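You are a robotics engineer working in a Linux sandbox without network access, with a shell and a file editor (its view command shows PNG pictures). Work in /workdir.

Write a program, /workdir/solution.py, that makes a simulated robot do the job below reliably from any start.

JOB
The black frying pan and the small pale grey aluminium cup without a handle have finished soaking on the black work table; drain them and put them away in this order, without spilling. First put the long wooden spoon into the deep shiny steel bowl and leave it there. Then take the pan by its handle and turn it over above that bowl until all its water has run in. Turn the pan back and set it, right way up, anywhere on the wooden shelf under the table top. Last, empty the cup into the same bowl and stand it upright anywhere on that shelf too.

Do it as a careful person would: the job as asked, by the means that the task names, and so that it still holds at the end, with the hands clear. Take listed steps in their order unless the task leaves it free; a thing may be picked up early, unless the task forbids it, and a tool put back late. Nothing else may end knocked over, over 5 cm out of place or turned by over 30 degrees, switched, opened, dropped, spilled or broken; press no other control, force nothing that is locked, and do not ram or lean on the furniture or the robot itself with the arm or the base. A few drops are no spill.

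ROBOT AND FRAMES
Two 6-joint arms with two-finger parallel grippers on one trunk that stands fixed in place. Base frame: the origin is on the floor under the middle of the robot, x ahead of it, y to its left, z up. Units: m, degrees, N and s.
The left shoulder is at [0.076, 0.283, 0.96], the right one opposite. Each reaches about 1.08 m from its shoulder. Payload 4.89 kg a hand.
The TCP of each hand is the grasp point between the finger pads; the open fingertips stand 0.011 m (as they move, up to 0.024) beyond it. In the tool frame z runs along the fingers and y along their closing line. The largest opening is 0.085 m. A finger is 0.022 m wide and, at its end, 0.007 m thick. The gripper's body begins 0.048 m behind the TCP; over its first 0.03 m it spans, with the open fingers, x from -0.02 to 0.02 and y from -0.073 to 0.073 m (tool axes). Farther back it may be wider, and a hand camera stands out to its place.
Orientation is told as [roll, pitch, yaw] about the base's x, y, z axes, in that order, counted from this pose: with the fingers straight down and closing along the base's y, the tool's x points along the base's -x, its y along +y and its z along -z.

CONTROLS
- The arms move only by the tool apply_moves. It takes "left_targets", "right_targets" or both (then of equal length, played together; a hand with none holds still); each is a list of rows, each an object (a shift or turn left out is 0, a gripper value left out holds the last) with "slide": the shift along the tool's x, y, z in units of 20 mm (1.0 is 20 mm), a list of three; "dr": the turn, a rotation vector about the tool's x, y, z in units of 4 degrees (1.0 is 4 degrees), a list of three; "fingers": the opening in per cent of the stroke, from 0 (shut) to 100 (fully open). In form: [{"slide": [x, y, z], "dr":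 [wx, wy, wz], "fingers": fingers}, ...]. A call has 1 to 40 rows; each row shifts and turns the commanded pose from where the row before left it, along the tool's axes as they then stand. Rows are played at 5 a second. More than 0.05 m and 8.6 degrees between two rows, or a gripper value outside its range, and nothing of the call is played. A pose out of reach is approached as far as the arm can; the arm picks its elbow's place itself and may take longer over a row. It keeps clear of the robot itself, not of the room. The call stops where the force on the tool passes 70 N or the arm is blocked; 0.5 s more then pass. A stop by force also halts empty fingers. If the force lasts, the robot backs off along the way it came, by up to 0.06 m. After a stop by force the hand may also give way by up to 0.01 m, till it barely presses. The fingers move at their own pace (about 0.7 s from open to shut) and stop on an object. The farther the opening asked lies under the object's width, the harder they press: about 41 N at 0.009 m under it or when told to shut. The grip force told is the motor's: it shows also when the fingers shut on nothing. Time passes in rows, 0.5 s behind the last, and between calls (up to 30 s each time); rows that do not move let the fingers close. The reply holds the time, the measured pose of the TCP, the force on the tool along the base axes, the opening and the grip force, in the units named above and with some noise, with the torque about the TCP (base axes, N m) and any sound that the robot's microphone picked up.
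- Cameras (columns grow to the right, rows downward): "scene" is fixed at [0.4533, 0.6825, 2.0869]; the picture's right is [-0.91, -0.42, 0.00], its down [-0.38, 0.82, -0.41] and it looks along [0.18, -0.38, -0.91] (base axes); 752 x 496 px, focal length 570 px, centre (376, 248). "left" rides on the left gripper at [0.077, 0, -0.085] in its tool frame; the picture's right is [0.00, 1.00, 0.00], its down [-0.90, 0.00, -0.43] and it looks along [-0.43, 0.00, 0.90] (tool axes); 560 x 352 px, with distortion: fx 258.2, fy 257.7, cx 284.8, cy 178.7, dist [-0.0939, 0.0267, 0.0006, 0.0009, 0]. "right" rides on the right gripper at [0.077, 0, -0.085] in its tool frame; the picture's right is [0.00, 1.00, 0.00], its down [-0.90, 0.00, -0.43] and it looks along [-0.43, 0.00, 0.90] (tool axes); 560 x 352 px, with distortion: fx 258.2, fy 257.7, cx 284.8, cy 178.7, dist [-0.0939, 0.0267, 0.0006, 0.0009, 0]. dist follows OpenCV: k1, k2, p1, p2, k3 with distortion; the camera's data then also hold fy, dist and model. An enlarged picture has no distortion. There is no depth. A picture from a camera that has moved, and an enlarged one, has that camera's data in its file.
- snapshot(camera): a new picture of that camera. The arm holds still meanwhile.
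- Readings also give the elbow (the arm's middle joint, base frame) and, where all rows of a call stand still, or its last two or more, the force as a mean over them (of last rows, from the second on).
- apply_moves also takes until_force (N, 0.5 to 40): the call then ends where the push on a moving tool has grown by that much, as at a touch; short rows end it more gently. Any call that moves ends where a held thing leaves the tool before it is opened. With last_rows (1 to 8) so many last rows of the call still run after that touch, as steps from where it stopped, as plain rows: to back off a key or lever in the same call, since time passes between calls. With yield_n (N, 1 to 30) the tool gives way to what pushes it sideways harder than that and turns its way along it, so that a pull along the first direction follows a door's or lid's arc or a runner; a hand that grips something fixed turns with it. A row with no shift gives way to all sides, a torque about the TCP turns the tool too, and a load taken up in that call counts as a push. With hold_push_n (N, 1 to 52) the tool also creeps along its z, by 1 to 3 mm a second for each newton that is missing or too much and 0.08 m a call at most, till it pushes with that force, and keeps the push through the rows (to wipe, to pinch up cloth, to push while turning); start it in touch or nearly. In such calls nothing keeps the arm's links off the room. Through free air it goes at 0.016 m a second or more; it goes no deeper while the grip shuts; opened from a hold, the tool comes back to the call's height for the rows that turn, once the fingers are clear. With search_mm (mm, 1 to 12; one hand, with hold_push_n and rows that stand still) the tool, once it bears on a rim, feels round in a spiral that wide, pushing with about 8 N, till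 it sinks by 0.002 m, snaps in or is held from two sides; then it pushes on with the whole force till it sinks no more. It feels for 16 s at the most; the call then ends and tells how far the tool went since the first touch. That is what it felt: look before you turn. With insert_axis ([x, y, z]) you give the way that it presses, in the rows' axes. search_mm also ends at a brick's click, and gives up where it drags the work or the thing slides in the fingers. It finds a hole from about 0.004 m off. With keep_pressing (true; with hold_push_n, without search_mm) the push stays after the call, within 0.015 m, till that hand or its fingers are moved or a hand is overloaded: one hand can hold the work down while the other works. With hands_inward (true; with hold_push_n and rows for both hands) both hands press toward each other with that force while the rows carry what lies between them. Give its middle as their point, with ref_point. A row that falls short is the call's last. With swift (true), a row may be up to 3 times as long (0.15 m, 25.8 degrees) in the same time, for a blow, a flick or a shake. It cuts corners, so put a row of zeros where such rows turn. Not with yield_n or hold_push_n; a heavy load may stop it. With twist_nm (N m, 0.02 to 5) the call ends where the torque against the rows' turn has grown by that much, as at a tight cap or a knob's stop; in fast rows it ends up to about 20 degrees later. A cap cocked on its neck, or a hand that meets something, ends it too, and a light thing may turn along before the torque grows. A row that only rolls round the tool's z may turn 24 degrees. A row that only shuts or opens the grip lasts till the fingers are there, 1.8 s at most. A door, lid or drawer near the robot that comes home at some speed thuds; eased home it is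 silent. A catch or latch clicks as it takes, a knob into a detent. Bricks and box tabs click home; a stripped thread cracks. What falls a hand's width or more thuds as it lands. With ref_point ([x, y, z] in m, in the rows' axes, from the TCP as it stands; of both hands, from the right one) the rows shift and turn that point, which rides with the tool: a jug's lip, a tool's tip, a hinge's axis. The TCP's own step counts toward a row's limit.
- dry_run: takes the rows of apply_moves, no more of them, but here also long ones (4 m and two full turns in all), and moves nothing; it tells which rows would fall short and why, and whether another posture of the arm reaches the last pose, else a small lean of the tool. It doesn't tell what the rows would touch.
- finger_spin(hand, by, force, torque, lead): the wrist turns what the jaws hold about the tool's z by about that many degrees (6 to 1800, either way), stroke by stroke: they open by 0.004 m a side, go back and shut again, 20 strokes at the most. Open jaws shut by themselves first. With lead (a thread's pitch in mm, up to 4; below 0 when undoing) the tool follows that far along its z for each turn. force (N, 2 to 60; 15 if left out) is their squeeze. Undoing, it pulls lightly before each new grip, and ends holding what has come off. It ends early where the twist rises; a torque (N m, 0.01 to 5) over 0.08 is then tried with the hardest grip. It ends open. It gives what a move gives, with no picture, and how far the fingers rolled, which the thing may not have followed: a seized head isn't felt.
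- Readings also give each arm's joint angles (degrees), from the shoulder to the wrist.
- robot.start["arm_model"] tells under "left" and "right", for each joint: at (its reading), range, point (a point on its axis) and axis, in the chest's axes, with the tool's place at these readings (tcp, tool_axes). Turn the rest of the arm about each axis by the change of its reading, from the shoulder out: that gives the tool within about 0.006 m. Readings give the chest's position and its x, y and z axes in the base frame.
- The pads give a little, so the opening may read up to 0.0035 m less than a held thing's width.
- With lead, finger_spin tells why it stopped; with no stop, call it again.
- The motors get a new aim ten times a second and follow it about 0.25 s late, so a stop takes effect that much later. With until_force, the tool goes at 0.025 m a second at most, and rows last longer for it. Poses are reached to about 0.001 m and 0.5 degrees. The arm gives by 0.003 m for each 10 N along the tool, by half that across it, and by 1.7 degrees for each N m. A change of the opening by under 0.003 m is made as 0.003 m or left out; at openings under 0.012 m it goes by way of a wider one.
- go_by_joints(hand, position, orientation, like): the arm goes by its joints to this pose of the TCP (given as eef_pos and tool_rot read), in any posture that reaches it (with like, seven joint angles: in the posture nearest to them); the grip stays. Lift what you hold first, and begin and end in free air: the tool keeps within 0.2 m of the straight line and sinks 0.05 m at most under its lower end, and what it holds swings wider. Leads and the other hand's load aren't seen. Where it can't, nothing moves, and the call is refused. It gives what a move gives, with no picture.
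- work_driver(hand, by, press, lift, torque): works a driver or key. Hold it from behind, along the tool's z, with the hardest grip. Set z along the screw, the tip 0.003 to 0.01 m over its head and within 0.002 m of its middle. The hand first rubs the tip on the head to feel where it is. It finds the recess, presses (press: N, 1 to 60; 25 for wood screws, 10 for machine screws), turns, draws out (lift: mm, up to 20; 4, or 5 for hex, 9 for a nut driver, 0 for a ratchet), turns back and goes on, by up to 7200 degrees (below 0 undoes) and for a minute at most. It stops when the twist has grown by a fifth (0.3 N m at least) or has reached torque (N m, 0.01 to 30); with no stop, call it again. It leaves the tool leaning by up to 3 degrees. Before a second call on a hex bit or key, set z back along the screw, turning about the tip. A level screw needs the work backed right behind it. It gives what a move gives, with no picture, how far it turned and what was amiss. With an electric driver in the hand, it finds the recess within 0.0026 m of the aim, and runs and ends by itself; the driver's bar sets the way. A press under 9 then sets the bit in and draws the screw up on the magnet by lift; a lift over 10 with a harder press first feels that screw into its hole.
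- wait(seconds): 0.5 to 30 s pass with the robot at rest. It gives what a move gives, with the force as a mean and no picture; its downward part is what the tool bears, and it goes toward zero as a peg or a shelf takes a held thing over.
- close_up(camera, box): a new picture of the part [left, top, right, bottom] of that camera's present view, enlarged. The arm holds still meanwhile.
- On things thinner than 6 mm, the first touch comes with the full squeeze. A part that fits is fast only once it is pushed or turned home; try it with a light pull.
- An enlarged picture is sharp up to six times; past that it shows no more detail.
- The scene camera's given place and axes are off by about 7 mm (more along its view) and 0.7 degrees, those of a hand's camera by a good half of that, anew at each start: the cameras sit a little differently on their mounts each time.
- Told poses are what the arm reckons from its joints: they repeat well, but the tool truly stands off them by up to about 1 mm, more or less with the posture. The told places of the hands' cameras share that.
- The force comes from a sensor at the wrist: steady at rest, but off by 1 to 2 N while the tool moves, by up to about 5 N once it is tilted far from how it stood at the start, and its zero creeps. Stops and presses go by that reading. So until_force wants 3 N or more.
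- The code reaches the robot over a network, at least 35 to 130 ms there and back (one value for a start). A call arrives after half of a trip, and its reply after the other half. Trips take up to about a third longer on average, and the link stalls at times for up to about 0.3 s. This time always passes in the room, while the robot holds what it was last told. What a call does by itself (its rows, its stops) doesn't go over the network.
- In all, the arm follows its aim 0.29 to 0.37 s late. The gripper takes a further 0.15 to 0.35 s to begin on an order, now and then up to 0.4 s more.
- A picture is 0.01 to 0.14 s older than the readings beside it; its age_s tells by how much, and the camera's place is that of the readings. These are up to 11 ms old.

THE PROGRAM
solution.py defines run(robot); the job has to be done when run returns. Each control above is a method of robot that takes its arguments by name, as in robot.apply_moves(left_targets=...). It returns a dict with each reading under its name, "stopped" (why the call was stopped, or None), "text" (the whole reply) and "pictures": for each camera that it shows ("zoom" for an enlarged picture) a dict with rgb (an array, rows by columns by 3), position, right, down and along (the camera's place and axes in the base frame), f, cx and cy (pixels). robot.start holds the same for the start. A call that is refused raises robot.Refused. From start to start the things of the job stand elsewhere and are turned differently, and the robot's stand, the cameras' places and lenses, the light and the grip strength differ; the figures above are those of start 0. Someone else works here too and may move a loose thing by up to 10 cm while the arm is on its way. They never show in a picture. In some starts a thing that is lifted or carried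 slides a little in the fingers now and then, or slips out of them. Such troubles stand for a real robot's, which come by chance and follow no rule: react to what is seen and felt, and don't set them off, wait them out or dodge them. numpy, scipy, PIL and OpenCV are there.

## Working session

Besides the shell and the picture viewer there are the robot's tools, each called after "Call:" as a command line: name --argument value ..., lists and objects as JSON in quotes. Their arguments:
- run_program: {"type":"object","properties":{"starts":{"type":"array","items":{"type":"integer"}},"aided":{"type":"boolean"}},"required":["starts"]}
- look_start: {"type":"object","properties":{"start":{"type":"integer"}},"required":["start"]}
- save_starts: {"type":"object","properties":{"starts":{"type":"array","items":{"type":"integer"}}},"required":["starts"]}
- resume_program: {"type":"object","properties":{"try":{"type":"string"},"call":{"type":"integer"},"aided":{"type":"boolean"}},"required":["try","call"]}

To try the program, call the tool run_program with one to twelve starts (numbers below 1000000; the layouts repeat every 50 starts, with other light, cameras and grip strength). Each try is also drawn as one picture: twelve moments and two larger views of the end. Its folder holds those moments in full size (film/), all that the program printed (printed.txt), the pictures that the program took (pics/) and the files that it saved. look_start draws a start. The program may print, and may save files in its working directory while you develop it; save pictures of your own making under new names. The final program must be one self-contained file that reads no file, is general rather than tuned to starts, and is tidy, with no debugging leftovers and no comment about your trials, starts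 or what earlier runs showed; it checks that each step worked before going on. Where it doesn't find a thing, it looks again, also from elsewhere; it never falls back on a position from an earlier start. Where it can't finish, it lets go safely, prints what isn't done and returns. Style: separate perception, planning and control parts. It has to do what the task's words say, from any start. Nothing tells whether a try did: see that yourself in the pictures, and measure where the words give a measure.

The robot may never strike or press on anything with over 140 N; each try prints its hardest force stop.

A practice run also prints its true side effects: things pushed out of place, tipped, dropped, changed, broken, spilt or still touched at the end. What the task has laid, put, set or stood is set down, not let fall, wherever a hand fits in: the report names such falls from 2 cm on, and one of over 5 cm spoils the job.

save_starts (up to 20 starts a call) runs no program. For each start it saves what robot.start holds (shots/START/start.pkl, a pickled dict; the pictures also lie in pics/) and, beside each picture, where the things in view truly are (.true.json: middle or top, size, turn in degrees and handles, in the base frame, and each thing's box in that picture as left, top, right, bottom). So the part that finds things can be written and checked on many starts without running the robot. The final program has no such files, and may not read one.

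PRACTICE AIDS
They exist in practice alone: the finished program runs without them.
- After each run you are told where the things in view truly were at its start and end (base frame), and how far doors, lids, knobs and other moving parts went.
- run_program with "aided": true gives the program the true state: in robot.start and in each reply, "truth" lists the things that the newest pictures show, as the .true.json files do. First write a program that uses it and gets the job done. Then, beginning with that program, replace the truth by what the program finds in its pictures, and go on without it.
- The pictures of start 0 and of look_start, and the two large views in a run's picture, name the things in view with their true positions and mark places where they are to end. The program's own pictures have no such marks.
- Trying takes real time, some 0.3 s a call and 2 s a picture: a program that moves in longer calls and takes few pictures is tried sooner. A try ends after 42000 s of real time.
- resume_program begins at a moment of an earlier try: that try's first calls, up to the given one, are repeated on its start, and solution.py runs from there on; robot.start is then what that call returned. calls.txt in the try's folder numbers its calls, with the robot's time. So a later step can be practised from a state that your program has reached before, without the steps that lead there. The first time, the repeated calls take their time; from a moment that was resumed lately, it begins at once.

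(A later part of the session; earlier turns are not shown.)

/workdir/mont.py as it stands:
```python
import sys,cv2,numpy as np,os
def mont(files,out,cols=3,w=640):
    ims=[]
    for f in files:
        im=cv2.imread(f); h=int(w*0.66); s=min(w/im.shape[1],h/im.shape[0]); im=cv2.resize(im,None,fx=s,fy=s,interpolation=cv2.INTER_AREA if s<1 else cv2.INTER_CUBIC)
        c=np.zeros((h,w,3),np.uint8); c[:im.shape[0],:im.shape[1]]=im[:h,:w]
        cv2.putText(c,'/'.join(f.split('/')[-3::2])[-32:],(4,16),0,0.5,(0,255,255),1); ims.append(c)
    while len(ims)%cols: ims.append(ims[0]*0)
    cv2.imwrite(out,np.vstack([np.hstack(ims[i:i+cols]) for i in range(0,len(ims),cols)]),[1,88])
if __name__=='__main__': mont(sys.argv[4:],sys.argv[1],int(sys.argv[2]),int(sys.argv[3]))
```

Call:
run_program --starts '[5,71,79,53,16]' --aided true

```text
start 5: the program ran to its end; ended at 295 s after 130 calls; force stops 0; side effects: none; picture: runs/045_start5/film.png
truly, at the start (base frame, m): wooden spoon middle [0.731, 0.6, 0.984], turned -90.0 degrees; deep steel bowl middle [0.718, 0.218, 0.978], turned 104.0 degrees; frying pan middle [0.818, 0.6, 0.971], turned 0.0 degrees; aluminium cup middle [0.615, 0.044, 0.968], turned -175.0 degrees
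truly, at the end (base frame, m): wooden spoon middle [0.743, 0.286, 1.034], turned -111.0 degrees; deep steel bowl middle [0.718, 0.217, 0.978], turned 104.0 degrees; frying pan middle [0.776, 0.326, 0.468], turned -145.0 degrees; work table shelf top [1.0, 0.69, 0.425], turned -90.0 degrees; aluminium cup middle [0.78, 0.577, 0.465], turned -176.0 degrees; walnut middle [0.905, 0.886, 0.445], turned 97.0 degrees; walnut middle [0.945, 0.877, 0.445], turned 147.0 degrees; walnut middle [0.908, 0.929, 0.445], turned 172.0 degrees; walnut middle [0.976, 0.882, 0.445], turned 81.0 degrees; walnut middle [0.999, 0.863, 0.445], turned 63.0 degrees; walnut middle [0.905, 0.967, 0.445], turned -91.0 degrees; red basket middle [0.97, 0.93, 0.46], turned -90.0 degrees; walnut middle [1.013, 0.905, 0.445], turned 45.0 degrees
truly, parts that move: cherry stoner plunger slides from 0 (shut) to 22 (open) mm: -0 at the start, -0 to -0 on the way, -0 at the end; nutcracker lever turns from 0 (shut) to 80 (open) degrees: 0 at the start, 0 to 0 on the way, 0 at the end
anged by as muc
   t=116 #57 take r F[-0.1, -2.0, 0.1] o30.4 g20 | l F[2.1, -1.7, 0.7] o19.5 g20 | in hand [[0, -1, 0], [1, 0, 0]] tilt0 foot0.928
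   t=120 #59 carry r F[-0.2, 2.0, 8.4] o30.4 g20 | l F[3.1, -4.9, -17.7] o19.5 g21 | in hand [[0, -1, -6], [0, 0, 3]] tilt1 foot0.946
   t=123 #61 carry r F[0.9, 0.2, 8.0] o30.4 g20 | l F[3.0, -3.3, -17.9] o19.5 g20 | in hand [[-1, -1, 0], [-1, 0, 1]] tilt1 foot0.961
   t=140 #65 carry r F[-2.6, -1.6, 9.2] o30.4 g20 | l F[5.5, -1.7, -18.7] o19.5 g20 | in hand [[-1, -4, 3], [0, 0, 1]] tilt1 foot1.185
   t=144 #68 carry r F[-1.5, 0.1, 8.8] o30.4 g20 | l F[3.9, -3.4, -16.9] o19.5 g19 | in hand [[-1, 0, -1], [-1, 0, 1]] tilt1 foot1.051
   t=144 #71 within_reach 53 240 310 132
  #72 apply t=153.6 real=122/9.3 | l F[6.8, -4.7, -16.0] T[-0.32, 0.16, 0.15] o19.2 
   t=167 #75 wait r F[1.4, 0.3, 6.1] o30.7 g20 | l F[-1.3, -2.8, -12.4] o19.2 g20 | in hand [[-2, -1, 9], [-1, 2, -3]] tilt131 foot0.983
  #77 apply t=174.0 real=151/6.8 | l F[2.9, -5.2, -8.2] T[-0.28, 0.14, 0.37] o19.2 
   t=181 #78 carry r F[-0.7, 1.5, 6.8] o30.7 g19 | l F[3.8, -4.4, -13.6] o19.5 g20 | in hand [[-2, -8, -4], [-2, -1, -1]] tilt2 foot1.046
   t=181 #79 pour r F[-0.7, 1.5, 6.8] o30.7 g19 | l F[3.8, -4.4, -13.6] o19.5 g20 | in hand [[-2, -8, -4], [-2, -1, -1]] tilt2 foot1.046
   t=183 #81 carry r F[-0.1, 2.4, 5.1] o30.7 g20 | l F[3.0, -5.4, -14.0] o19.5 g20 | in hand [[-3, -6, -2], [-3, -1, 0]] tilt1 foot1.09
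  #83 apply t=194.7 real=237/11.8 | l F[4.1, -8.2, -13.0] T[-0.47, -0.02, 0.19] o19.2 
   t=203 #84 carry r F[3.9, 2.0, 6.4] o30.7 g20 | l F[-0.7, -4.7, -13.0] o19.5 g19 | in hand [[-4, -1, 0], [-3, 1, 2]] tilt1 foot0.473
  #86 apply t=206.9 real=79/3.8 | l F[2.3, -2.6, -8.8] T[-0.15, 0.49, -0.25] o19.2 stopped in row 16 (left hand): the force on the tool changed by as muc
   t=209 #87 carry r F[3.2, 2.5, 1.7] o30.4 g20 | l F[0.8, -4.9, -4.0] o19.2 g20 | in hand [[-3, 0, 3], [-2, 1, 3]] tilt0 foot0.425
   t=253 #109 find_vessel bowl ['hand'] d0.61 fit0.20 NONE  cpu0.1
   t=255 #113 within_reach -90 -15.0 -15.0 125
   t=268 #116 wait l F[4.1, -1.6, -0.2] o74.1 g20 | in hand [[-1, 0, 1]] tilt125 foot1.068
   t=274 #119 pour l F[2.9, -1.3, -0.5] o74.1 g20 | in hand [[0, 1, -1]] tilt1 foot1.047
  #127 apply t=290.7 real=56/2.2 | l F[3.3, -1.1, -0.8] T[0.1, 0.16, -0.03] o72.8 stopped in row 8 (left hand): the force on the tool changed by as much
Done: the spoon is in the bowl, and the pan and the cup stand drained on the shelf.
real 3790 sim 295

start 71: the program ran to its end; ended at 301 s after 140 calls; force stops 0; side effects: something was spilt; picture: runs/045_start71/film.png
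truly, at the start (base frame, m): wooden spoon middle [0.731, 0.5, 0.984], turned -90.0 degrees; deep steel bowl middle [0.672, 0.233, 0.978], turned -10.0 degrees; frying pan middle [0.818, 0.5, 0.971], turned 0.0 degrees; aluminium cup middle [0.629, -0.188, 0.968], turned -2.0 degrees
truly, at the end (base frame, m): wooden spoon middle [0.706, 0.296, 1.035], turned -120.0 degrees; deep steel bowl middle [0.672, 0.233, 0.978], turned -10.0 degrees; frying pan middle [0.762, 0.222, 0.468], turned -144.0 degrees; aluminium cup middle [0.777, 0.642, 0.465], turned -8.0 degrees; walnut middle [0.904, 0.787, 0.445], turned 97.0 degrees; walnut middle [0.907, 0.829, 0.445], turned 172.0 degrees; walnut middle [0.929, 0.804, 0.445], turned 177.0 degrees; walnut middle [0.945, 0.778, 0.445], turned 147.0 degrees; walnut middle [0.905, 0.868, 0.445], turned -91.0 degrees; walnut middle [0.925, 0.85, 0.462], turned -130.0 degrees; walnut middle [0.947, 0.833, 0.445], turned -46.0 degrees; walnut middle [0.976, 0.783, 0.445], turned 81.0 degrees; walnut middle [0.967, 0.809, 0.459], turned 164.0 degrees; red basket middle [0.97, 0.83, 0.46], turned -90.0 degrees; walnut middle [0.948, 0.87, 0.445], turned 32.0 degrees; walnut middle [0.999, 0.763, 0.445], turned 63.0 degrees
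truly, parts that move: cherry stoner plunger slides from 0 (shut) to 22 (open) mm: -0 at the start, -0 to -0 on the way, -0 at the end; nutcracker lever turns from 0 (shut) to 80 (open) degrees: 0 at the start, 0 to 0 on the way, 0 at the end
-5.4, -19.8] o19.2 g42 | in hand [[-1, -3, -1], [-1, -1, 1]] tilt1 foot0.959
  #67 apply t=129.9 real=135/7.6 | l F[-1.5, -9.9, -18.7] T[-0.31, 0.38, 0.52] o19.2 
   t=137 #68 carry r F[3.9, 7.7, 8.2] o30.4 g42 | l F[-2.5, -9.7, -19.8] o19.2 g42 | in hand [[-3, -6, -2], [-3, -1, -1]] tilt1 foot1.183
   t=142 #71 carry r F[3.5, 8.4, 8.7] o30.4 g42 | l F[-2.0, -11.1, -19.2] o19.2 g42 | in hand [[-4, -7, 1], [-3, -2, 0]] tilt0 foot1.056
   t=142 #74 within_reach 57 232 310 132
   t=164 #78 wait r F[5.9, 6.4, 2.1] o30.4 g42 | l F[-1.7, -9.3, -15.9] o19.2 g41 | in hand [[-4, -6, 5], [-3, -2, -3]] tilt131 foot0.984
  #80 apply t=171.2 real=123/7.0 | l F[2.6, -11.3, -12.8] T[-0.29, -0.07, 0.69] o19.2 
   t=178 #81 carry r F[1.0, 5.3, 5.1] o30.7 g42 | l F[1.0, -7.5, -15.5] o18.7 g42 | in hand [[-5, -8, 2], [-6, -2, 3]] tilt1 foot1.056
   t=178 #82 pour r F[1.0, 5.3, 5.1] o30.7 g42 | l F[1.0, -7.5, -15.5] o18.7 g42 | in hand [[-5, -8, 2], [-6, -2, 3]] tilt1 foot1.056
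   t=180 #84 carry r F[1.7, 4.4, 4.1] o30.7 g42 | l F[-0.1, -7.4, -15.3] o18.7 g42 | in hand [[-4, -9, -5], [-4, -2, 2]] tilt3 foot1.082
   t=200 #87 carry r F[-1.0, 2.1, 2.8] o30.4 g42 | l F[0.1, -5.2, -12.4] o19.5 g42 | in hand [[-5, -7, -7], [-7, -3, 6]] tilt5 foot0.448
  #89 apply t=203.1 real=52/2.7 | l F[-0.2, -4.2, -11.6] T[-0.38, 0.66, 0.52] o19.2 stopped in row 10 (left hand): the force on the tool changed by as muc
   t=205 #90 carry r F[-0.6, 3.3, -0.7] o30.4 g42 | l F[0.9, -5.4, -7.8] o19.2 g42 | in hand [[-6, -7, -5], [-6, -3, 6]] tilt4 foot0.421
   t=207 #92 carry r F[-0.8, 3.8, -3.4] o30.4 g42 | l F[0.4, -6.6, -2.8] o19.2 g42 | in hand [[-6, -7, -3], [-6, -3, 5]] tilt4 foot0.421
   t=209 #94 carry r F[-0.8, 3.0, -4.1] o30.4 g42 | l F[0.7, -6.1, -1.4] o19.2 g42 | in hand [[-6, -7, -3], [-6, -3, 5]] tilt3 foot0.421
   t=211 #96 carry r F[-1.7, 2.4, -5.6] o30.4 g42 | l F[1.0, -6.5, 1.7] o19.2 g41 | in hand [[-5, -8, -1], [-6, -3, 4]] tilt3 foot0.422
   t=257 #119 find_vessel bowl ['hand'] d0.62 fit0.23 NONE  cpu0.1
   t=259 #123 within_reach -90 -15.0 -15.0 125
   t=272 #126 wait l F[-1.7, -5.0, -1.2] o69.9 g35 | in hand [[-4, 0, 5]] tilt124 foot1.064
   t=278 #129 pour l F[-0.4, -4.1, -1.5] o69.9 g35 | in hand [[-4, -1, 7]] tilt3 foot1.052
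  #137 apply t=296.4 real=46/2.0 | l F[-0.5, -4.0, 1.2] T[0.2, 0.01, 0.56] o69.2 stopped in row 7 (left hand): the force on the tool changed by as much
Done: the spoon is in the bowl, and the pan and the cup stand drained on the shelf.
real 4596 sim 301

start 79: the program ran to its end; ended at 206 s after 91 calls; force stops 0; side effects: frying pan tipped; frying pan is still touched; picture: runs/045_start79/film.png
truly, at the start (base frame, m): wooden spoon middle [0.731, 0.5, 0.984], turned -90.0 degrees; deep steel bowl middle [0.656, 0.235, 0.978], turned -1.0 degrees; frying pan middle [0.818, 0.5, 0.971], turned 0.0 degrees; aluminium cup middle [0.742, 0.073, 0.968], turned 21.0 degrees
truly, at the end (base frame, m): wooden spoon middle [0.68, 0.302, 1.035], turned -111.0 degrees; deep steel bowl middle [0.655, 0.234, 0.978], turned -1.0 degrees; frying pan middle [0.4, 0.365, 0.719], turned -93.0 degrees; work table shelf top [1.0, 0.59, 0.425], turned -90.0 degrees; aluminium cup middle [0.742, 0.073, 0.968], turned 21.0 degrees
truly, parts that move: cherry stoner plunger slides from 0 (shut) to 22 (open) mm: -0 at the start, -0 to -0 on the way, -0 at the end; nutcracker lever turns from 0 (shut) to 80 (open) degrees: 0 at the start, 0 to 0 on the way, 0 at the end
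   t=16 #10 fit_spoon fit0.07 NONE cpu0.1
  #24 apply t=40.9 real=9/3.2 | l F[-0.4, 0.9, -0.3] T[-0.12, -0.07, -0.01] o10.6 stopped in row 12 (left hand): the force on the tool changed by as muc
   t=117 #58 take r F[1.8, -1.3, -2.4] o30.4 g25 | l F[-2.7, 1.8, 1.1] o19.8 g24 | in hand [[1, 1, 0], [1, 1, 0]] tilt0 foot0.928
   t=121 #60 carry r F[2.9, 1.6, 4.9] o30.4 g25 | l F[-2.4, 0.1, -16.0] o19.8 g25 | in hand [[1, 1, -5], [0, 1, 4]] tilt1 foot0.946
   t=124 #62 carry r F[2.8, 1.9, 6.0] o30.4 g24 | l F[-2.9, -0.1, -16.4] o19.8 g25 | in hand [[0, 0, 1], [0, 0, 1]] tilt1 foot0.961
   t=140 #66 carry r F[0.7, -0.7, 6.0] o30.4 g24 | l F[-0.9, 2.8, -16.1] o19.8 g25 | in hand [[0, 0, 0], [1, -1, 0]] tilt1 foot1.183
   t=145 #69 carry r F[1.5, -0.3, 6.2] o30.4 g25 | l F[-1.9, 2.1, -15.9] o20.1 g25 | in hand [[-1, 0, -1], [0, 0, 1]] tilt1 foot1.05
   t=145 #72 within_reach 61 248 298 132
  #73 apply t=153.9 real=161/9.3 | l F[-0.9, 0.2, -14.6] T[-0.33, 0.34, -0.5] o19.8 
   t=168 #76 wait r F[2.9, 3.3, 2.9] o30.8 g24 | l F[-2.2, -0.4, -16.9] o19.8 g24 | in hand [[-2, -3, 13], [-1, 3, -1]] tilt130 foot0.978
  #78 apply t=174.3 real=124/6.7 | l F[-4.3, 0.7, -10.6] T[0.15, 0.26, -0.53] o19.4 
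   t=181 #79 carry r F[2.1, 0.5, 3.8] o30.8 g25 | l F[-2.0, 1.8, -13.2] o20.5 g25 | in hand [[-2, -8, -2], [-2, -1, 3]] tilt2 foot1.044
   t=181 #80 pour r F[2.1, 0.5, 3.8] o30.8 g25 | l F[-2.0, 1.8, -13.2] o20.5 g25 | in hand [[-2, -8, -2], [-2, -1, 3]] tilt2 foot1.044
   t=183 #82 carry r F[-0.4, 0.1, 2.8] o30.8 g25 | l F[-0.7, 2.0, -13.3] o20.5 g25 | in hand [[-1, -5, -3], [-2, -1, 3]] tilt2 foot1.083
  #84 apply t=195.0 real=220/11.9 | l F[-0.4, 0.5, -9.9] T[-0.82, 0.03, -0.35] o21.7 
  #85 apply t=197.8 real=56/2.8 | l F[-2.0, 2.7, -6.4] T[-1.12, 0.2, -0.36] o28.5 stopped in row 9 (right hand): the held thing left the tool; the comma
Trouble: the left hand has no proper hold
   t=205 #89 find_vessel pan ['hand'] d0.54 fit0.14 NONE  cpu0.1
Trouble: the pan is not to be seen
   t=205 #90 find_vessel pan ['hand'] d0.54 fit0.14 NONE  cpu0.1
Trouble: the pan is not to be seen
   t=205 #91 find_vessel pan ['hand'] d0.54 fit0.14 NONE  cpu0.1
Trouble: the pan is not to be seen
Not done: drain the pan and set it on the shelf; empty the cup and stand it on the shelf
real 1691 sim 205

start 53: the program ran to its end; ended at 332 s after 149 calls; force stops 0; side effects: none; picture: runs/045_start53/film.png
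truly, at the start (base frame, m): wooden spoon middle [0.731, 0.5, 0.984], turned -90.0 degrees; deep steel bowl middle [0.717, 0.196, 0.978], turned 155.0 degrees; frying pan middle [0.818, 0.5, 0.971], turned 0.0 degrees; aluminium cup middle [0.657, -0.13, 0.968], turned 71.0 degrees
truly, at the end (base frame, m): wooden spoon middle [0.756, 0.262, 1.032], turned -120.0 degrees; deep steel bowl middle [0.719, 0.198, 0.978], turned 152.0 degrees; frying pan middle [0.772, 0.226, 0.468], turned -149.0 degrees; work table shelf top [1.0, 0.59, 0.425], turned -90.0 degrees; aluminium cup middle [0.793, 0.471, 0.465], turned 53.0 degrees; walnut middle [0.945, 0.777, 0.445], turned 147.0 degrees; walnut middle [0.976, 0.782, 0.445], turned 81.0 degrees; walnut middle [0.999, 0.763, 0.445], turned 63.0 degrees; red basket middle [0.97, 0.83, 0.46], turned -90.0 degrees; walnut middle [1.013, 0.805, 0.445], turned 45.0 degrees; walnut middle [1.034, 0.785, 0.445], turned -135.0 degrees
truly, parts that move: cherry stoner plunger slides from 0 (shut) to 22 (open) mm: -0 at the start, -0 to -0 on the way, -0 at the end; press lever turns from 0 (shut) to 62 (open) degrees: 0 at the start, 0 to 0 on the way, 0 at the end; nutcracker lever turns from 0 (shut) to 80 (open) degrees: 0 at the start, 0 to 0 on the way, 0 at the end
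hanged by as muc
   t=143 #71 take r F[-2.4, 0.3, 3.6] o30.3 g34 | l F[1.3, -1.5, 1.6] o19.6 g34 | in hand [[2, -2, 0], [3, 0, 1]] tilt0 foot0.928
   t=147 #73 carry r F[-1.9, 3.0, 12.6] o30.3 g34 | l F[0.0, -2.9, -17.1] o19.6 g34 | in hand [[3, -1, -4], [2, 0, 3]] tilt0 foot0.951
   t=150 #75 carry r F[-0.7, 3.2, 9.5] o30.3 g34 | l F[-0.7, -3.2, -15.5] o19.6 g34 | in hand [[2, -2, 0], [2, 0, 1]] tilt1 foot0.96
   t=165 #79 carry r F[-2.9, 4.9, 11.2] o30.3 g34 | l F[1.3, -5.3, -15.4] o19.6 g34 | in hand [[1, -2, 0], [2, -1, 0]] tilt1 foot1.184
   t=170 #82 carry r F[-3.3, 3.4, 10.9] o30.3 g34 | l F[1.8, -4.0, -15.3] o19.6 g33 | in hand [[2, -2, 1], [2, -1, 2]] tilt1 foot1.054
   t=170 #85 within_reach 61 248 285 132
   t=193 #89 wait r F[-0.1, 1.5, 9.4] o30.3 g34 | l F[-0.8, -0.7, -14.8] o19.6 g34 | in hand [[1, -5, 9], [2, 0, -4]] tilt130 foot0.98
   t=206 #92 carry r F[-2.8, 3.2, 10.5] o30.3 g34 | l F[1.8, -3.8, -13.7] o19.6 g34 | in hand [[1, -7, 3], [2, -1, -1]] tilt1 foot1.054
   t=206 #93 pour r F[-2.8, 3.2, 10.5] o30.3 g34 | l F[1.8, -3.8, -13.7] o19.6 g34 | in hand [[1, -7, 3], [2, -1, -1]] tilt1 foot1.054
   t=208 #95 carry r F[-3.2, 2.1, 10.7] o30.3 g33 | l F[1.3, -1.8, -14.8] o19.6 g34 | in hand [[1, -5, 3], [2, -1, -1]] tilt1 foot1.093
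   t=232 #99 carry r F[-3.5, -1.0, 7.6] o30.3 g34 | l F[1.8, 1.7, -12.6] o19.6 g34 | in hand [[2, -2, 0], [1, 0, 5]] tilt2 foot0.466
  #101 apply t=235.7 real=78/4.0 | l F[1.3, 0.3, -9.6] T[-0.11, 0.44, -0.17] o19.6 stopped in row 16 (left hand): the force on the tool changed by as muc
   t=238 #102 carry r F[-4.2, -0.2, 2.5] o30.3 g34 | l F[2.5, 0.3, -3.2] o19.6 g34 | in hand [[1, -1, 2], [1, -1, 4]] tilt1 foot0.424
   t=240 #104 carry r F[-3.2, 0.1, 0.1] o30.3 g34 | l F[0.6, 0.1, 0.8] o19.6 g34 | in hand [[2, -2, 3], [2, -1, 4]] tilt0 foot0.425
   t=242 #106 carry r F[-5.3, -2.0, 4.3] o30.3 g33 | l F[-1.0, 0.1, 7.2] o19.6 g34 | in hand [[2, -2, 5], [2, 0, 5]] tilt0 foot0.423
   t=288 #128 find_vessel bowl ['hand'] d0.61 fit0.22 NONE  cpu0.1
   t=290 #132 within_reach -90 -15.0 -15.0 125
   t=303 #135 wait l F[1.7, 0.5, 2.8] o75.9 g33 | in hand [[0, 0, -1]] tilt125 foot1.072
   t=310 #138 pour l F[1.1, -0.6, 1.5] o75.9 g33 | in hand [[-1, 0, -1]] tilt0 foot1.048
  #146 apply t=327.2 real=57/2.4 | l F[0.8, -0.3, 2.8] T[0.05, 0.32, 0.07] o69.6 stopped in row 8 (left hand): the force on the tool changed by as much
Done: the spoon is in the bowl, and the pan and the cup stand drained on the shelf.
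real 4074 sim 332

start 16: the program ran to its end; ended at 320 s after 143 calls; force stops 0; side effects: spilled 14 ml or g; something was spilt; picture: runs/045_start16/film.png
truly, at the start (base frame, m): wooden spoon middle [0.731, 0.5, 0.984], turned -90.0 degrees; deep steel bowl middle [0.805, 0.246, 0.978], turned -87.0 degrees; frying pan middle [0.818, 0.5, 0.971], turned 0.0 degrees; aluminium cup middle [0.671, 0.026, 0.968], turned 154.0 degrees
truly, at the end (base frame, m): wooden spoon middle [0.728, 0.366, 1.003], turned -58.0 degrees; deep steel bowl middle [0.807, 0.245, 0.978], turned -86.0 degrees; frying pan middle [0.771, 0.229, 0.468], turned -150.0 degrees; work table shelf top [1.0, 0.59, 0.425], turned -90.0 degrees; aluminium cup middle [0.787, 0.474, 0.465], turned 143.0 degrees; walnut middle [0.945, 0.777, 0.445], turned 147.0 degrees; walnut middle [0.976, 0.782, 0.445], turned 81.0 degrees; walnut middle [0.999, 0.763, 0.445], turned 63.0 degrees; red basket middle [0.97, 0.83, 0.46], turned -90.0 degrees; walnut middle [1.013, 0.805, 0.445], turned 45.0 degrees; walnut middle [1.034, 0.785, 0.445], turned -135.0 degrees
truly, parts that move: cherry stoner plunger slides from 0 (shut) to 22 (open) mm: -0 at the start, -0 to -0 on the way, -0 at the end; press lever turns from 0 (shut) to 62 (open) degrees: 0 at the start, 0 to 0 on the way, 0 at the end; nutcracker lever turns from 0 (shut) to 80 (open) degrees: 0 at the start, 0 to 0 on the way, 0 at the end
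apply t=63.3 real=4/1.1 | l F[0.4, 1.3, 1.1] T[0.04, 0.05, -0.03] o10.9 stopped in row 2 (left hand): the force on the tool changed by as much
  #51 apply t=100.5 real=276/8.2 | l F[-0.7, 0.6, -0.1] T[-0.14, -0.17, 0.41] o29.1 
   t=140 #68 take r F[-0.2, -1.5, 0.0] o30.7 g27 | l F[-0.3, 3.2, -2.1] o19.5 g27 | in hand [[4, -1, 0], [5, 0, 0]] tilt0 foot0.928
   t=144 #70 carry r F[1.4, 3.3, 7.3] o30.7 g27 | l F[-1.2, -0.1, -21.2] o19.5 g26 | in hand [[5, -2, -8], [4, 0, 3]] tilt1 foot0.943
   t=147 #72 carry r F[0.4, 4.2, 8.2] o30.4 g27 | l F[-0.6, 0.3, -21.3] o19.5 g27 | in hand [[3, -2, 0], [4, 0, 2]] tilt1 foot0.959
   t=162 #76 carry r F[3.8, 4.8, 7.0] o30.4 g27 | l F[-3.9, -1.1, -19.8] o19.5 g27 | in hand [[5, -3, -2], [5, -2, -1]] tilt1 foot1.182
   t=167 #79 carry r F[0.2, 3.9, 7.3] o30.4 g27 | l F[-0.8, -0.6, -19.9] o19.5 g26 | in hand [[4, -3, 0], [5, 0, 2]] tilt2 foot1.05
   t=167 #82 within_reach 53 248 285 120
   t=189 #86 wait r F[4.9, 0.1, 2.8] o30.7 g27 | l F[-3.0, -3.5, -15.1] o19.5 g27 | in hand [[1, -5, 13], [3, 2, 1]] tilt119 foot0.976
   t=201 #89 carry r F[1.1, 3.8, 6.2] o30.7 g27 | l F[-1.3, -0.4, -16.9] o19.5 g27 | in hand [[3, -6, 2], [4, 0, 2]] tilt1 foot1.057
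   t=201 #90 pour r F[1.1, 3.8, 6.2] o30.7 g27 | l F[-1.3, -0.4, -16.9] o19.5 g27 | in hand [[3, -6, 2], [4, 0, 2]] tilt1 foot1.057
   t=203 #92 carry r F[2.0, 4.1, 5.1] o30.7 g27 | l F[-2.0, -0.2, -17.5] o19.5 g27 | in hand [[4, -5, -1], [4, -1, 1]] tilt1 foot1.091
   t=227 #96 carry r F[2.6, 0.5, 6.2] o30.7 g27 | l F[-3.7, 3.5, -18.1] o19.5 g27 | in hand [[3, 0, 1], [3, 1, 3]] tilt1 foot0.47
  #98 apply t=231.1 real=65/3.8 | l F[-4.1, 4.1, -13.1] T[-0.18, 0.1, -0.33] o19.5 stopped in row 16 (left hand): the force on the tool changed by as muc
   t=233 #99 carry r F[5.4, 0.9, 1.0] o30.7 g27 | l F[-5.7, 2.2, -10.3] o19.5 g27 | in hand [[3, 0, 2], [4, 1, 4]] tilt0 foot0.424
   t=235 #101 carry r F[3.4, -1.6, 2.4] o30.7 g27 | l F[-4.7, 2.9, -7.5] o19.5 g27 | in hand [[3, 0, 4], [4, 1, 4]] tilt0 foot0.425
   t=280 #126 within_reach -90 0.0 0.0 125
   t=293 #129 wait l F[-0.3, 3.7, -3.8] o73.6 g26 | in hand [[-2, 3, -3]] tilt125 foot1.068
   t=299 #132 pour l F[-0.7, 3.1, -2.6] o73.6 g27 | in hand [[-1, -3, -1]] tilt1 foot1.047
  #140 apply t=315.7 real=11/2.3 | l F[-0.1, 4.0, -3.2] T[-0.12, -0.27, -0.5] o70.7 stopped in row 8 (left hand): the force on the tool changed by as much
Done: the spoon is in the bowl, and the pan and the cup stand drained on the shelf.
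real 7401 sim 320
```

```bash
cd /workdir; grep -v -E 'find_vessel (bowl|cup)|cpu (transit|route)' runs/045_start16/full.txt | sed -n 1,48p | cut -c1-200; echo; grep -v -E 'find_vessel (bowl|cup)' runs/045_start71/full.txt | sed -n 14,30p | cut -c1-200
```

```text
   t=3 #3 fit_spoon fit0.57 [8, -1, -1] h1.7 p-0.2 r0.0 cpu0.9
   t=3 #3 find_vessel pan ['hand', 'hand'] d0.54 fit0.29 [0.734 0.5   0.976] [4, 0, 0] h0.9 p0.0 r0.0 cpu0.5
   t=3 #3 aim_error 0.44 [-0.129  0.229  0.787 -0.012] cpu0.2
   t=13 #7 find_shelf 0.724 0.110 1.080 [[[0.84, 0.66], [2.0, 1.07]]] cpu0.0
   t=13 #7 survey_shelf done
   t=18 #10 fit_spoon fit0.08 NONE cpu0.1
   t=18 #10 fit_spoon fit0.66 [5, -2, 0] h1.5 p-0.0 r0.0 cpu0.6
   t=18 #10 pan_pour 53 248 285 120
   t=21 #12 fit_spoon fit0.59 [5, 3, 2] h1.4 p0.8 r-0.0 cpu0.0
   t=21 #12 fit_spoon fit0.71 [5, -1, 1] h1.4 p0.8 r0.0 cpu0.1
   t=24 #14 fit_spoon fit0.55 [5, -1, 1] h1.5 p0.8 r-0.0 cpu0.0
   t=24 #14 fit_spoon fit0.72 [5, -1, 1] h1.3 p0.8 r0.0 cpu0.0
   t=30 #16 take l F[0.1, 1.7, 0.6] o10.9 g26
   t=32 #18 carry l F[0.4, 0.7, -1.1] o10.9 g26
   t=40 #22 carry l F[-0.1, 0.6, -0.6] o10.9 g26
  #24 apply t=42.7 real=9/3.2 | l F[0.1, 0.5, -0.2] T[-0.06, 0.01, 0.01] o10.9 stopped in row 12 (left hand): the force on the tool changed by as muc
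   t=46 #26 carry l F[0.1, 0.5, -0.8] o10.9 g27
   t=46 #27 pan_pour 57 248 298 120
Trouble: there is no room to slide the pan
  #33 apply t=63.3 real=4/1.1 | l F[0.4, 1.3, 1.1] T[0.04, 0.05, -0.03] o10.9 stopped in row 2 (left hand): the force on the tool changed by as much
   t=70 #38 fit_spoon fit0.48 [6, 21, -45] h7.0 p-41.9 r0.0 cpu0.1
   t=70 #38 put_spoon_into_bowl done
   t=74 #42 find_vessel pan ['hand'] d0.36 fit0.39 [0.731 0.499 0.976] [1, -1, 0] h0.9 p0.0 r0.0 cpu0.1
   t=84 #46 find_vessel pan ['hand'] d0.33 fit0.37 [0.729 0.499 0.976] [-1, -1, 0] h1.1 p0.0 r0.0 cpu0.1
   t=92 #49 take l F[0.2, 0.1, 0.3] o24.3 g26 | in hand [[1, -1, 0], [1, -3, 0]] tilt0 foot0.928
  #51 apply t=100.5 real=276/8.2 | l F[-0.7, 0.6, -0.1] T[-0.14, -0.17, 0.41] o29.1 
   t=108 #52 carry l F[-0.9, 4.0, 0.3] o27.2 g27 | in hand [[15, -19, 0], [12, 15, 0]] tilt0 foot0.928
   t=115 #57 find_vessel pan ['hand'] d0.37 fit0.25 [0.627 0.666 0.976] [2, 4, 0] h0.2 p0.0 r0.0 cpu0.1
   t=115 #59 turn_pan done
   t=131 #64 find_vessel pan ['scene'] d1.15 fit0.31 [0.628 0.665 0.976] [3, 4, 0] h0.1 p0.0 r0.0 cpu0.1
   t=140 #68 take r F[-0.2, -1.5, 0.0] o30.7 g27 | l F[-0.3, 3.2, -2.1] o19.5 g27 | in hand [[4, -1, 0], [5, 0, 0]] tilt0 foot0.928
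   t=144 #70 carry r F[1.4, 3.3, 7.3] o30.7 g27 | l F[-1.2, -0.1, -21.2] o19.5 g26 | in hand [[5, -2, -8], [4, 0, 3]] tilt1 foot0.943
   t=147 #72 carry r F[0.4, 4.2, 8.2] o30.4 g27 | l F[-0.6, 0.3, -21.3] o19.5 g27 | in hand [[3, -2, 0], [4, 0, 2]] tilt1 foot0.959
   t=147 #73 lift_pan done
   t=147 #74 pan_pour 53 248 285 120
   t=162 #76 carry r F[3.8, 4.8, 7.0] o30.4 g27 | l F[-3.9, -1.1, -19.8] o19.5 g27 | in hand [[5, -3, -2], [5, -2, -1]] tilt1 foot1.182
   t=167 #79 carry r F[0.2, 3.9, 7.3] o30.4 g27 | l F[-0.8, -0.6, -19.9] o19.5 g26 | in hand [[4, -3, 0], [5, 0, 2]] tilt2 foot1.05
   t=167 #82 within_reach 53 248 285 120
   t=189 #86 wait r F[4.9, 0.1, 2.8] o30.7 g27 | l F[-3.0, -3.5, -15.1] o19.5 g27 | in hand [[1, -5, 13], [3, 2, 1]] tilt119 foot0.976
   t=201 #89 carry r F[1.1, 3.8, 6.2] o30.7 g27 | l F[-1.3, -0.4, -16.9] o19.5 g27 | in hand [[3, -6, 2], [4, 0, 2]] tilt1 foot1.057
   t=201 #90 pour r F[1.1, 3.8, 6.2] o30.7 g27 | l F[-1.3, -0.4, -16.9] o19.5 g27 | in hand [[3, -6, 2], [4, 0, 2]] tilt1 foot1.057
   t=203 #92 carry r F[2.0, 4.1, 5.1] o30.7 g27 | l F[-2.0, -0.2, -17.5] o19.5 g27 | in hand [[4, -5, -1], [4, -1, 1]] tilt1 foot1.091
   t=203 #93 drain_pan done
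   t=227 #96 carry r F[2.6, 0.5, 6.2] o30.7 g27 | l F[-3.7, 3.5, -18.1] o19.5 g27 | in hand [[3, 0, 1], [3, 1, 3]] tilt1 foot0.47
  #98 apply t=231.1 real=65/3.8 | l F[-4.1, 4.1, -13.1] T[-0.18, 0.1, -0.33] o19.5 stopped in row 16 (left hand): the force on the tool changed by as muc
   t=233 #99 carry r F[5.4, 0.9, 1.0] o30.7 g27 | l F[-5.7, 2.2, -10.3] o19.5 g27 | in hand [[3, 0, 2], [4, 1, 4]] tilt0 foot0.424
   t=235 #101 carry r F[3.4, -1.6, 2.4] o30.7 g27 | l F[-4.7, 2.9, -7.5] o19.5 g27 | in hand [[3, 0, 4], [4, 1, 4]] tilt0 foot0.425
   t=240 #104 set_pan_down done

   t=30 #18 carry l F[-0.9, -0.4, 0.2] o10.9 g42
   t=37 #22 carry l F[1.8, -0.4, -0.7] o10.9 g42
   t=44 #28 fit_spoon fit0.54 [-3, -1, 6] h-0.3 p6.1 r0.0 cpu0.1
   t=44 #28 put_spoon_into_bowl done
   t=47 #31 find_vessel pan ['hand'] d0.36 fit0.40 [0.726 0.503 0.976] [-4, 3, 0] h-0.1 p0.0 r0.0 cpu0.1
   t=58 #37 find_vessel pan ['hand'] d0.33 fit0.37 [0.729 0.501 0.976] [-1, 1, 0] h0.5 p0.0 r0.0 cpu0.1
   t=66 #40 take l F[1.1, -0.6, 0.7] o23.9 g42 | in hand [[1, -1, 0], [1, 0, 0]] tilt0 foot0.928
   t=82 #43 carry l F[-0.6, 0.5, 0.6] o23.9 g42 | in hand [[3, -3, 0], [3, 4, 0]] tilt0 foot0.928
   t=89 #48 find_vessel pan ['hand'] d0.38 fit0.39 [0.655 0.643 0.976] [4, -3, 0] h-0.7 p0.0 r0.0 cpu0.1
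   t=89 #51 turn_pan done
   t=105 #56 find_vessel pan ['scene'] d1.19 fit0.25 [0.649 0.641 0.976] [-2, -6, 0] h-0.3 p0.0 r0.0 cpu0.1
   t=115 #60 take r F[2.7, 2.6, 2.2] o30.4 g42 | l F[-1.4, -6.7, -3.3] o19.2 g42 | in hand [[-1, -3, 0], [-2, 0, 1]] tilt0 foot0.928
   t=119 #62 carry r F[3.1, 3.5, 7.7] o30.4 g42 | l F[-0.9, -6.0, -19.4] o19.2 g42 | in hand [[-2, -4, -1], [-2, 0, 3]] tilt1 foot0.952
   t=122 #64 carry r F[2.7, 2.4, 7.3] o30.4 g42 | l F[-0.6, -5.4, -19.8] o19.2 g42 | in hand [[-1, -3, -1], [-1, -1, 1]] tilt1 foot0.959
   t=122 #65 lift_pan done
   t=122 #66 pan_pour 57 232 310 132
  #67 apply t=129.9 real=135/7.6 | l F[-1.5, -9.9, -18.7] T[-0.31, 0.38, 0.52] o19.2 
```

View /workdir/runs/045_start16/film.png

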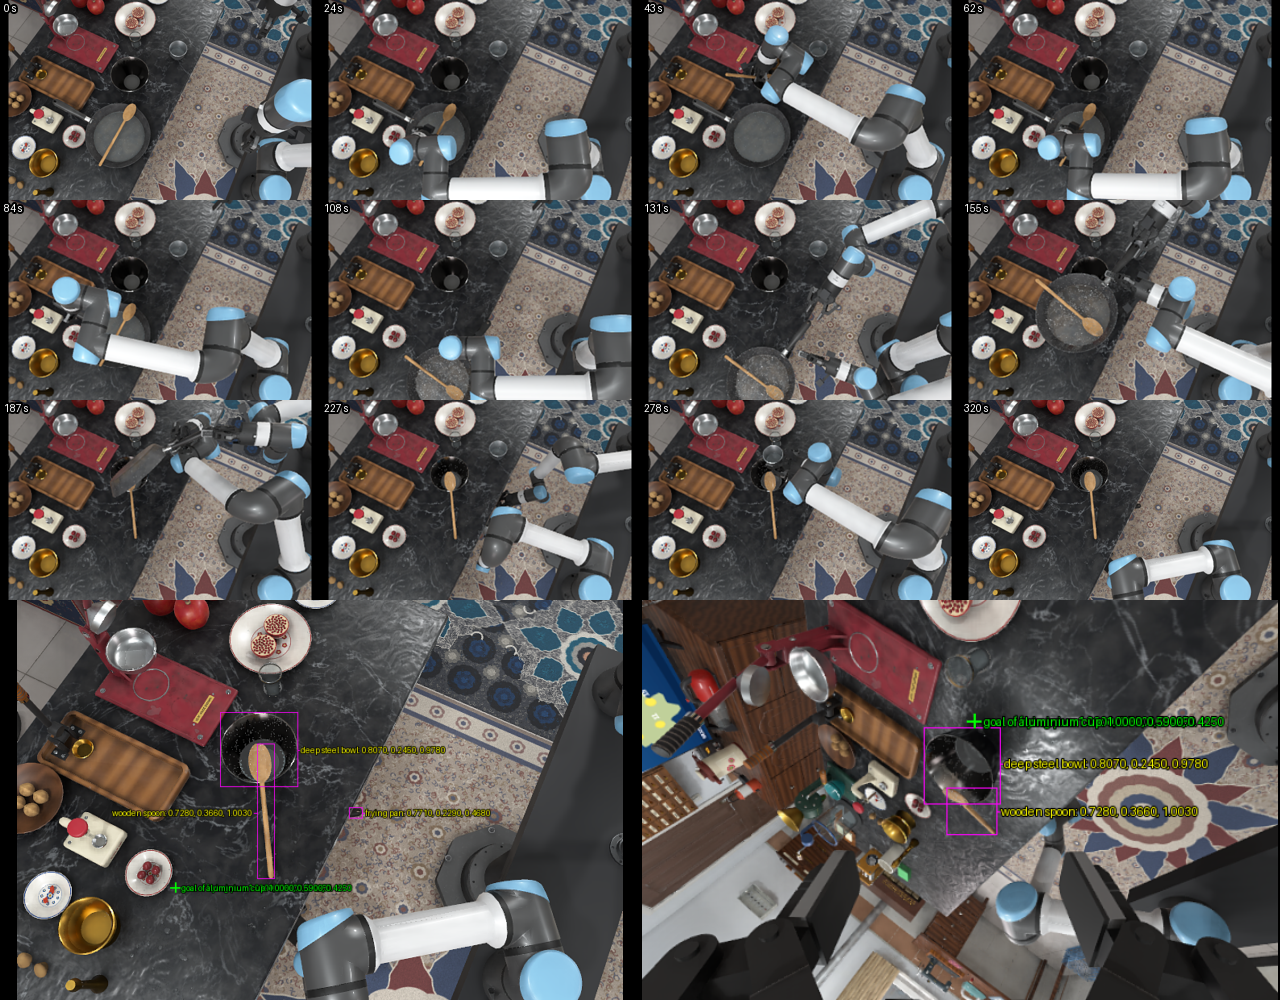

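```bash
cd /workdir && grep -E 'find_vessel bowl' runs/045_start16/full.txt | sed -n 1,8p | cut -c1-200; ls runs/045_start71/pics/*.png | xargs -n1 basename | tr '\n' ' '; echo;  ls runs/045_start79/pics/*.png | xargs -n1 basename | tr '\n' ' '
```

```text
   t=3 #3 find_vessel bowl ['hand', 'hand'] d0.51 fit0.34 [0.811 0.247 1.029] [6, 1, 0] h0.0 p0.0 r0.0 cpu0.4
   t=10 #5 find_vessel bowl ['hand'] d0.62 fit0.39 [0.806 0.247 1.029] [1, 1, 0] h0.0 p0.0 r0.0 cpu0.1
   t=13 #8 find_vessel bowl ['hand'] d0.62 fit0.40 [0.806 0.247 1.029] [1, 1, 0] h0.0 p0.0 r0.0 cpu0.1
   t=36 #21 find_vessel bowl ['hand'] d0.62 fit0.34 [0.806 0.246 1.029] [1, 0, 0] h0.0 p0.0 r0.0 cpu0.1
   t=43 #25 find_vessel bowl ['hand'] d0.62 fit0.34 [0.716 0.379 1.029] [-89, 133, 0] h0.0 p0.0 r0.0 cpu0.1
   t=67 #36 find_vessel bowl ['hand'] d0.71 fit0.35 [0.719 0.381 1.029] [-86, 135, 0] h0.0 p0.0 r0.0 cpu0.1
   t=72 #40 find_vessel bowl ['hand'] d0.62 fit0.35 [0.805 0.247 1.029] [0, 1, 0] h0.0 p0.0 r0.0 cpu0.1
   t=74 #43 find_vessel bowl ['hand'] d0.55 fit0.42 [0.805 0.246 1.029] [0, 0, 0] h0.0 p0.0 r0.0 cpu0.1
000_left.png 000_right.png 000_scene.png 002_left.png 003_right.png 006_right.png 008_left.png 009_right.png 012_left.png 014_left.png 017_left.png 021_left.png 023_left.png 026_right.png 028_left.png 031_right.png 034_left.png 035_right.png 038_left.png 039_right.png 040_right.png 041_zoom.png 046_left.png 051_left.png 056_left.png 061_left.png 062_right.png 063_right.png 064_zoom.png 071_zoom.png 077_right.png 080_right.png 082_right.png 083_zoom.png 088_right.png 089_zoom.png 091_right.png 092_zoom.png 100_right.png 104_right.png 105_right.png 107_right.png 112_right.png 116_right.png 118_right.png 120_right.png 122_right.png 127_right.png 129_right.png 130_zoom.png 133_left.png 135_left.png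 138_left.png 140_left.png 141_left.png 145_left.png 146_left.png 147_right.png 148_zoom.png 150_left.png 156_left.png 158_left.png 159_left.png 163_left.png 164_left.png 166_left.png 170_left.png 
000_left.png 000_right.png 000_scene.png 002_left.png 003_right.png 006_right.png 008_left.png 009_right.png 012_left.png 014_left.png 017_left.png 021_left.png 023_left.png 026_right.png 028_left.png 031_right.png 034_left.png 035_right.png 038_left.png 039_right.png 040_right.png 045_left.png 050_left.png 055_left.png 060_left.png 061_right.png 062_right.png 069_zoom.png 075_right.png 078_right.png 080_right.png 081_zoom.png 086_right.png 087_zoom.png 089_right.png 090_zoom.png 098_right.png 102_right.png 103_right.png 105_right.png 112_right.png 113_right.png 115_right.png 
```

```bash
cd /workdir && R=runs/045_start71/pics; python3 mont.py v/a.jpg 2 752 $R/071_zoom.png $R/083_zoom.png $R/092_zoom.png $R/130_zoom.png runs/045_start16/pics/031_right.png runs/045_start16/pics/026_right.png
```

```text
(no output)
```

View /workdir/v/a.jpg

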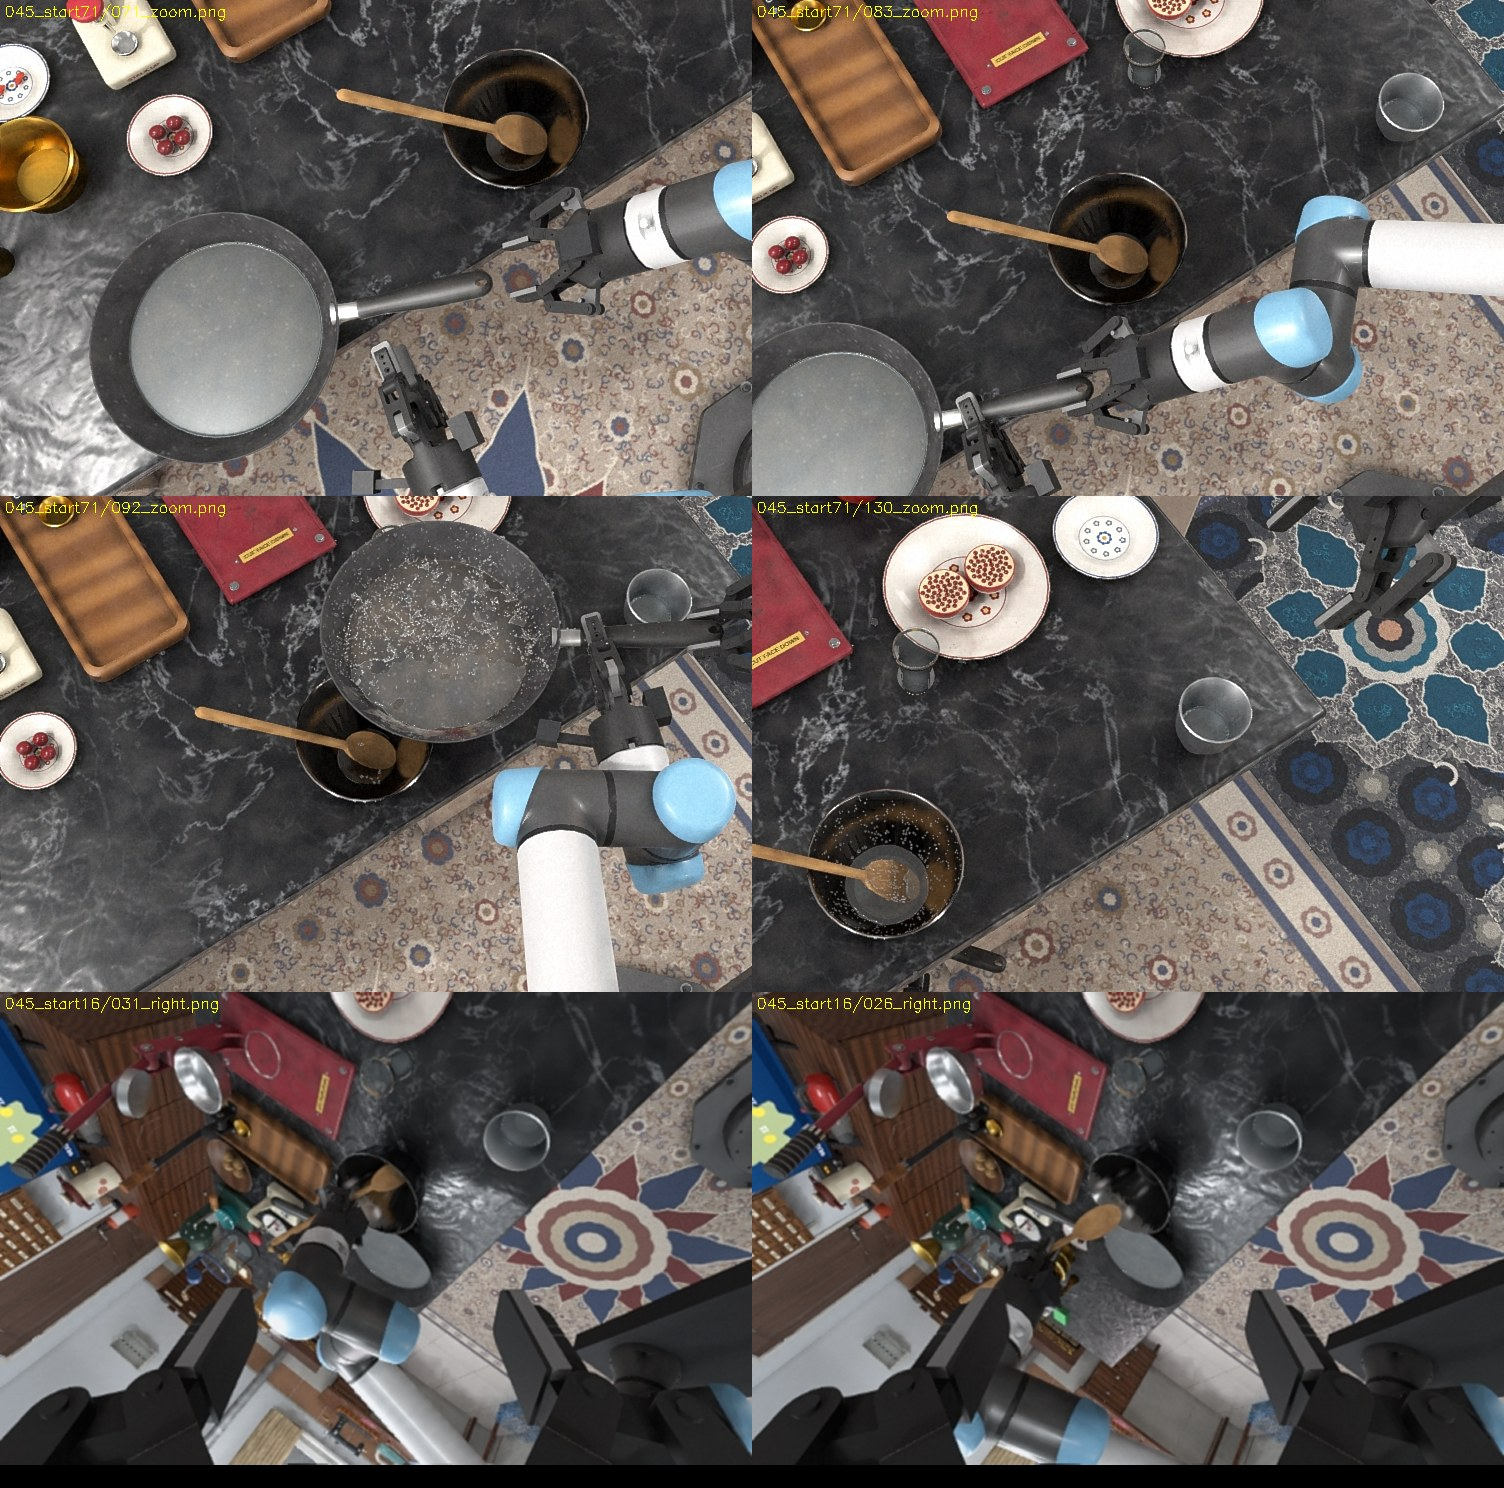

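```bash
cd /workdir && for d in runs/02[1-368]* runs/045*; do f=$d/printed.txt; [ -f $d/full.txt ] && f=$d/full.txt; g=$(grep -ho ' g[0-9][0-9]' $f | sort | uniq -c | sort -rn | head -1 | awk '{print $2}'); echo "${d#runs/} $g | $(grep -E 'apply t=' $f | grep -v stopped | head -1 | cut -c1-42) | $(grep -E 'turn_pan done|lift_pan done| pour r|STOP' $f | awk '{print $1,$2,$3}' | tr '\n' ';')"; done; python3 mont.py v/a.jpg 3 500 $(for s in 71 53 63 85 87; do ls runs/027_start$s/pics/*zoom.png | sed -n 4p; done) runs/045_start79/pics/090_zoom.png
```

```text
021_start0 g41 |  | 
021_start7 g33 |  | 
022_start0 g41 |  | t=97 #51 turn_pan;t=130 #65 lift_pan;STOP at pour;
022_start12 g41 |  | t=92 #50 turn_pan;t=124 #64 lift_pan;STOP at pour;
022_start7 g33 |  | t=92 #51 turn_pan;t=122 #65 lift_pan;STOP at pour;
023_start0 g41 |   #74 apply t=157.9 real=123/9.3 | l F[0.1 | t=96 #51 turn_pan;t=129 #65 lift_pan;t=177 #79 pour;
023_start26 g35 |   #74 apply t=148.8 real=138/8.9 | l F[2.7 | t=90 #51 turn_pan;t=121 #65 lift_pan;t=168 #79 pour;
023_start32 g40 |  | 
023_start33 g35 |   #74 apply t=151.3 real=143/9.0 | l F[2.6 | t=91 #51 turn_pan;t=122 #65 lift_pan;t=170 #79 pour;
023_start5 g20 |   #74 apply t=154.1 real=110/9.1 | l F[4.3 | t=93 #51 turn_pan;t=126 #65 lift_pan;t=173 #79 pour;
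026_start16 g27 |   #79 apply t=159.1 real=157/9.0 | l F[-1. | t=99 #56 turn_pan;t=131 #70 lift_pan;t=179 #84 pour;
026_start26 g35 |   #78 apply t=153.8 real=113/9.0 | l F[1.6 | t=94 #55 turn_pan;t=126 #69 lift_pan;t=172 #83 pour;
026_start32 g40 |  | t=93 #54 turn_pan;t=126 #67 turn_pan;t=158 #80 turn_pan;t=190 #93 turn_pan;
026_start36 g36 |   #79 apply t=159.0 real=117/9.1 | l F[-3. | t=98 #56 turn_pan;t=131 #70 lift_pan;t=178 #84 pour;
026_start39 g37 |   #78 apply t=151.9 real=110/8.9 | l F[-2. | t=92 #55 turn_pan;t=123 #69 lift_pan;t=172 #83 pour;
028_start103  |  | 
028_start121  |  | 
028_start60 g43 |   #38 apply t=68.7 real=7/3.4 | l F[-0.4,  | t=97 #49 turn_pan;STOP at lift_pan;
028_start79 g25 |  | t=97 #50 turn_pan;
045_start16 g27 |   #51 apply t=100.5 real=276/8.2 | l F[-0. | t=115 #59 turn_pan;t=147 #73 lift_pan;t=201 #90 pour;
045_start5 g20 |   #72 apply t=153.6 real=122/9.3 | l F[6.8 | t=90 #48 turn_pan;t=123 #62 lift_pan;t=181 #79 pour;
045_start53 g34 |  | t=116 #62 turn_pan;t=150 #76 lift_pan;t=206 #93 pour;
045_start71 g42 |   #67 apply t=129.9 real=135/7.6 | l F[-1. | t=89 #51 turn_pan;t=122 #65 lift_pan;t=178 #82 pour;
045_start79 g25 |   #73 apply t=153.9 real=161/9.3 | l F[-0. | t=91 #49 turn_pan;t=124 #63 lift_pan;t=181 #80 pour;
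```

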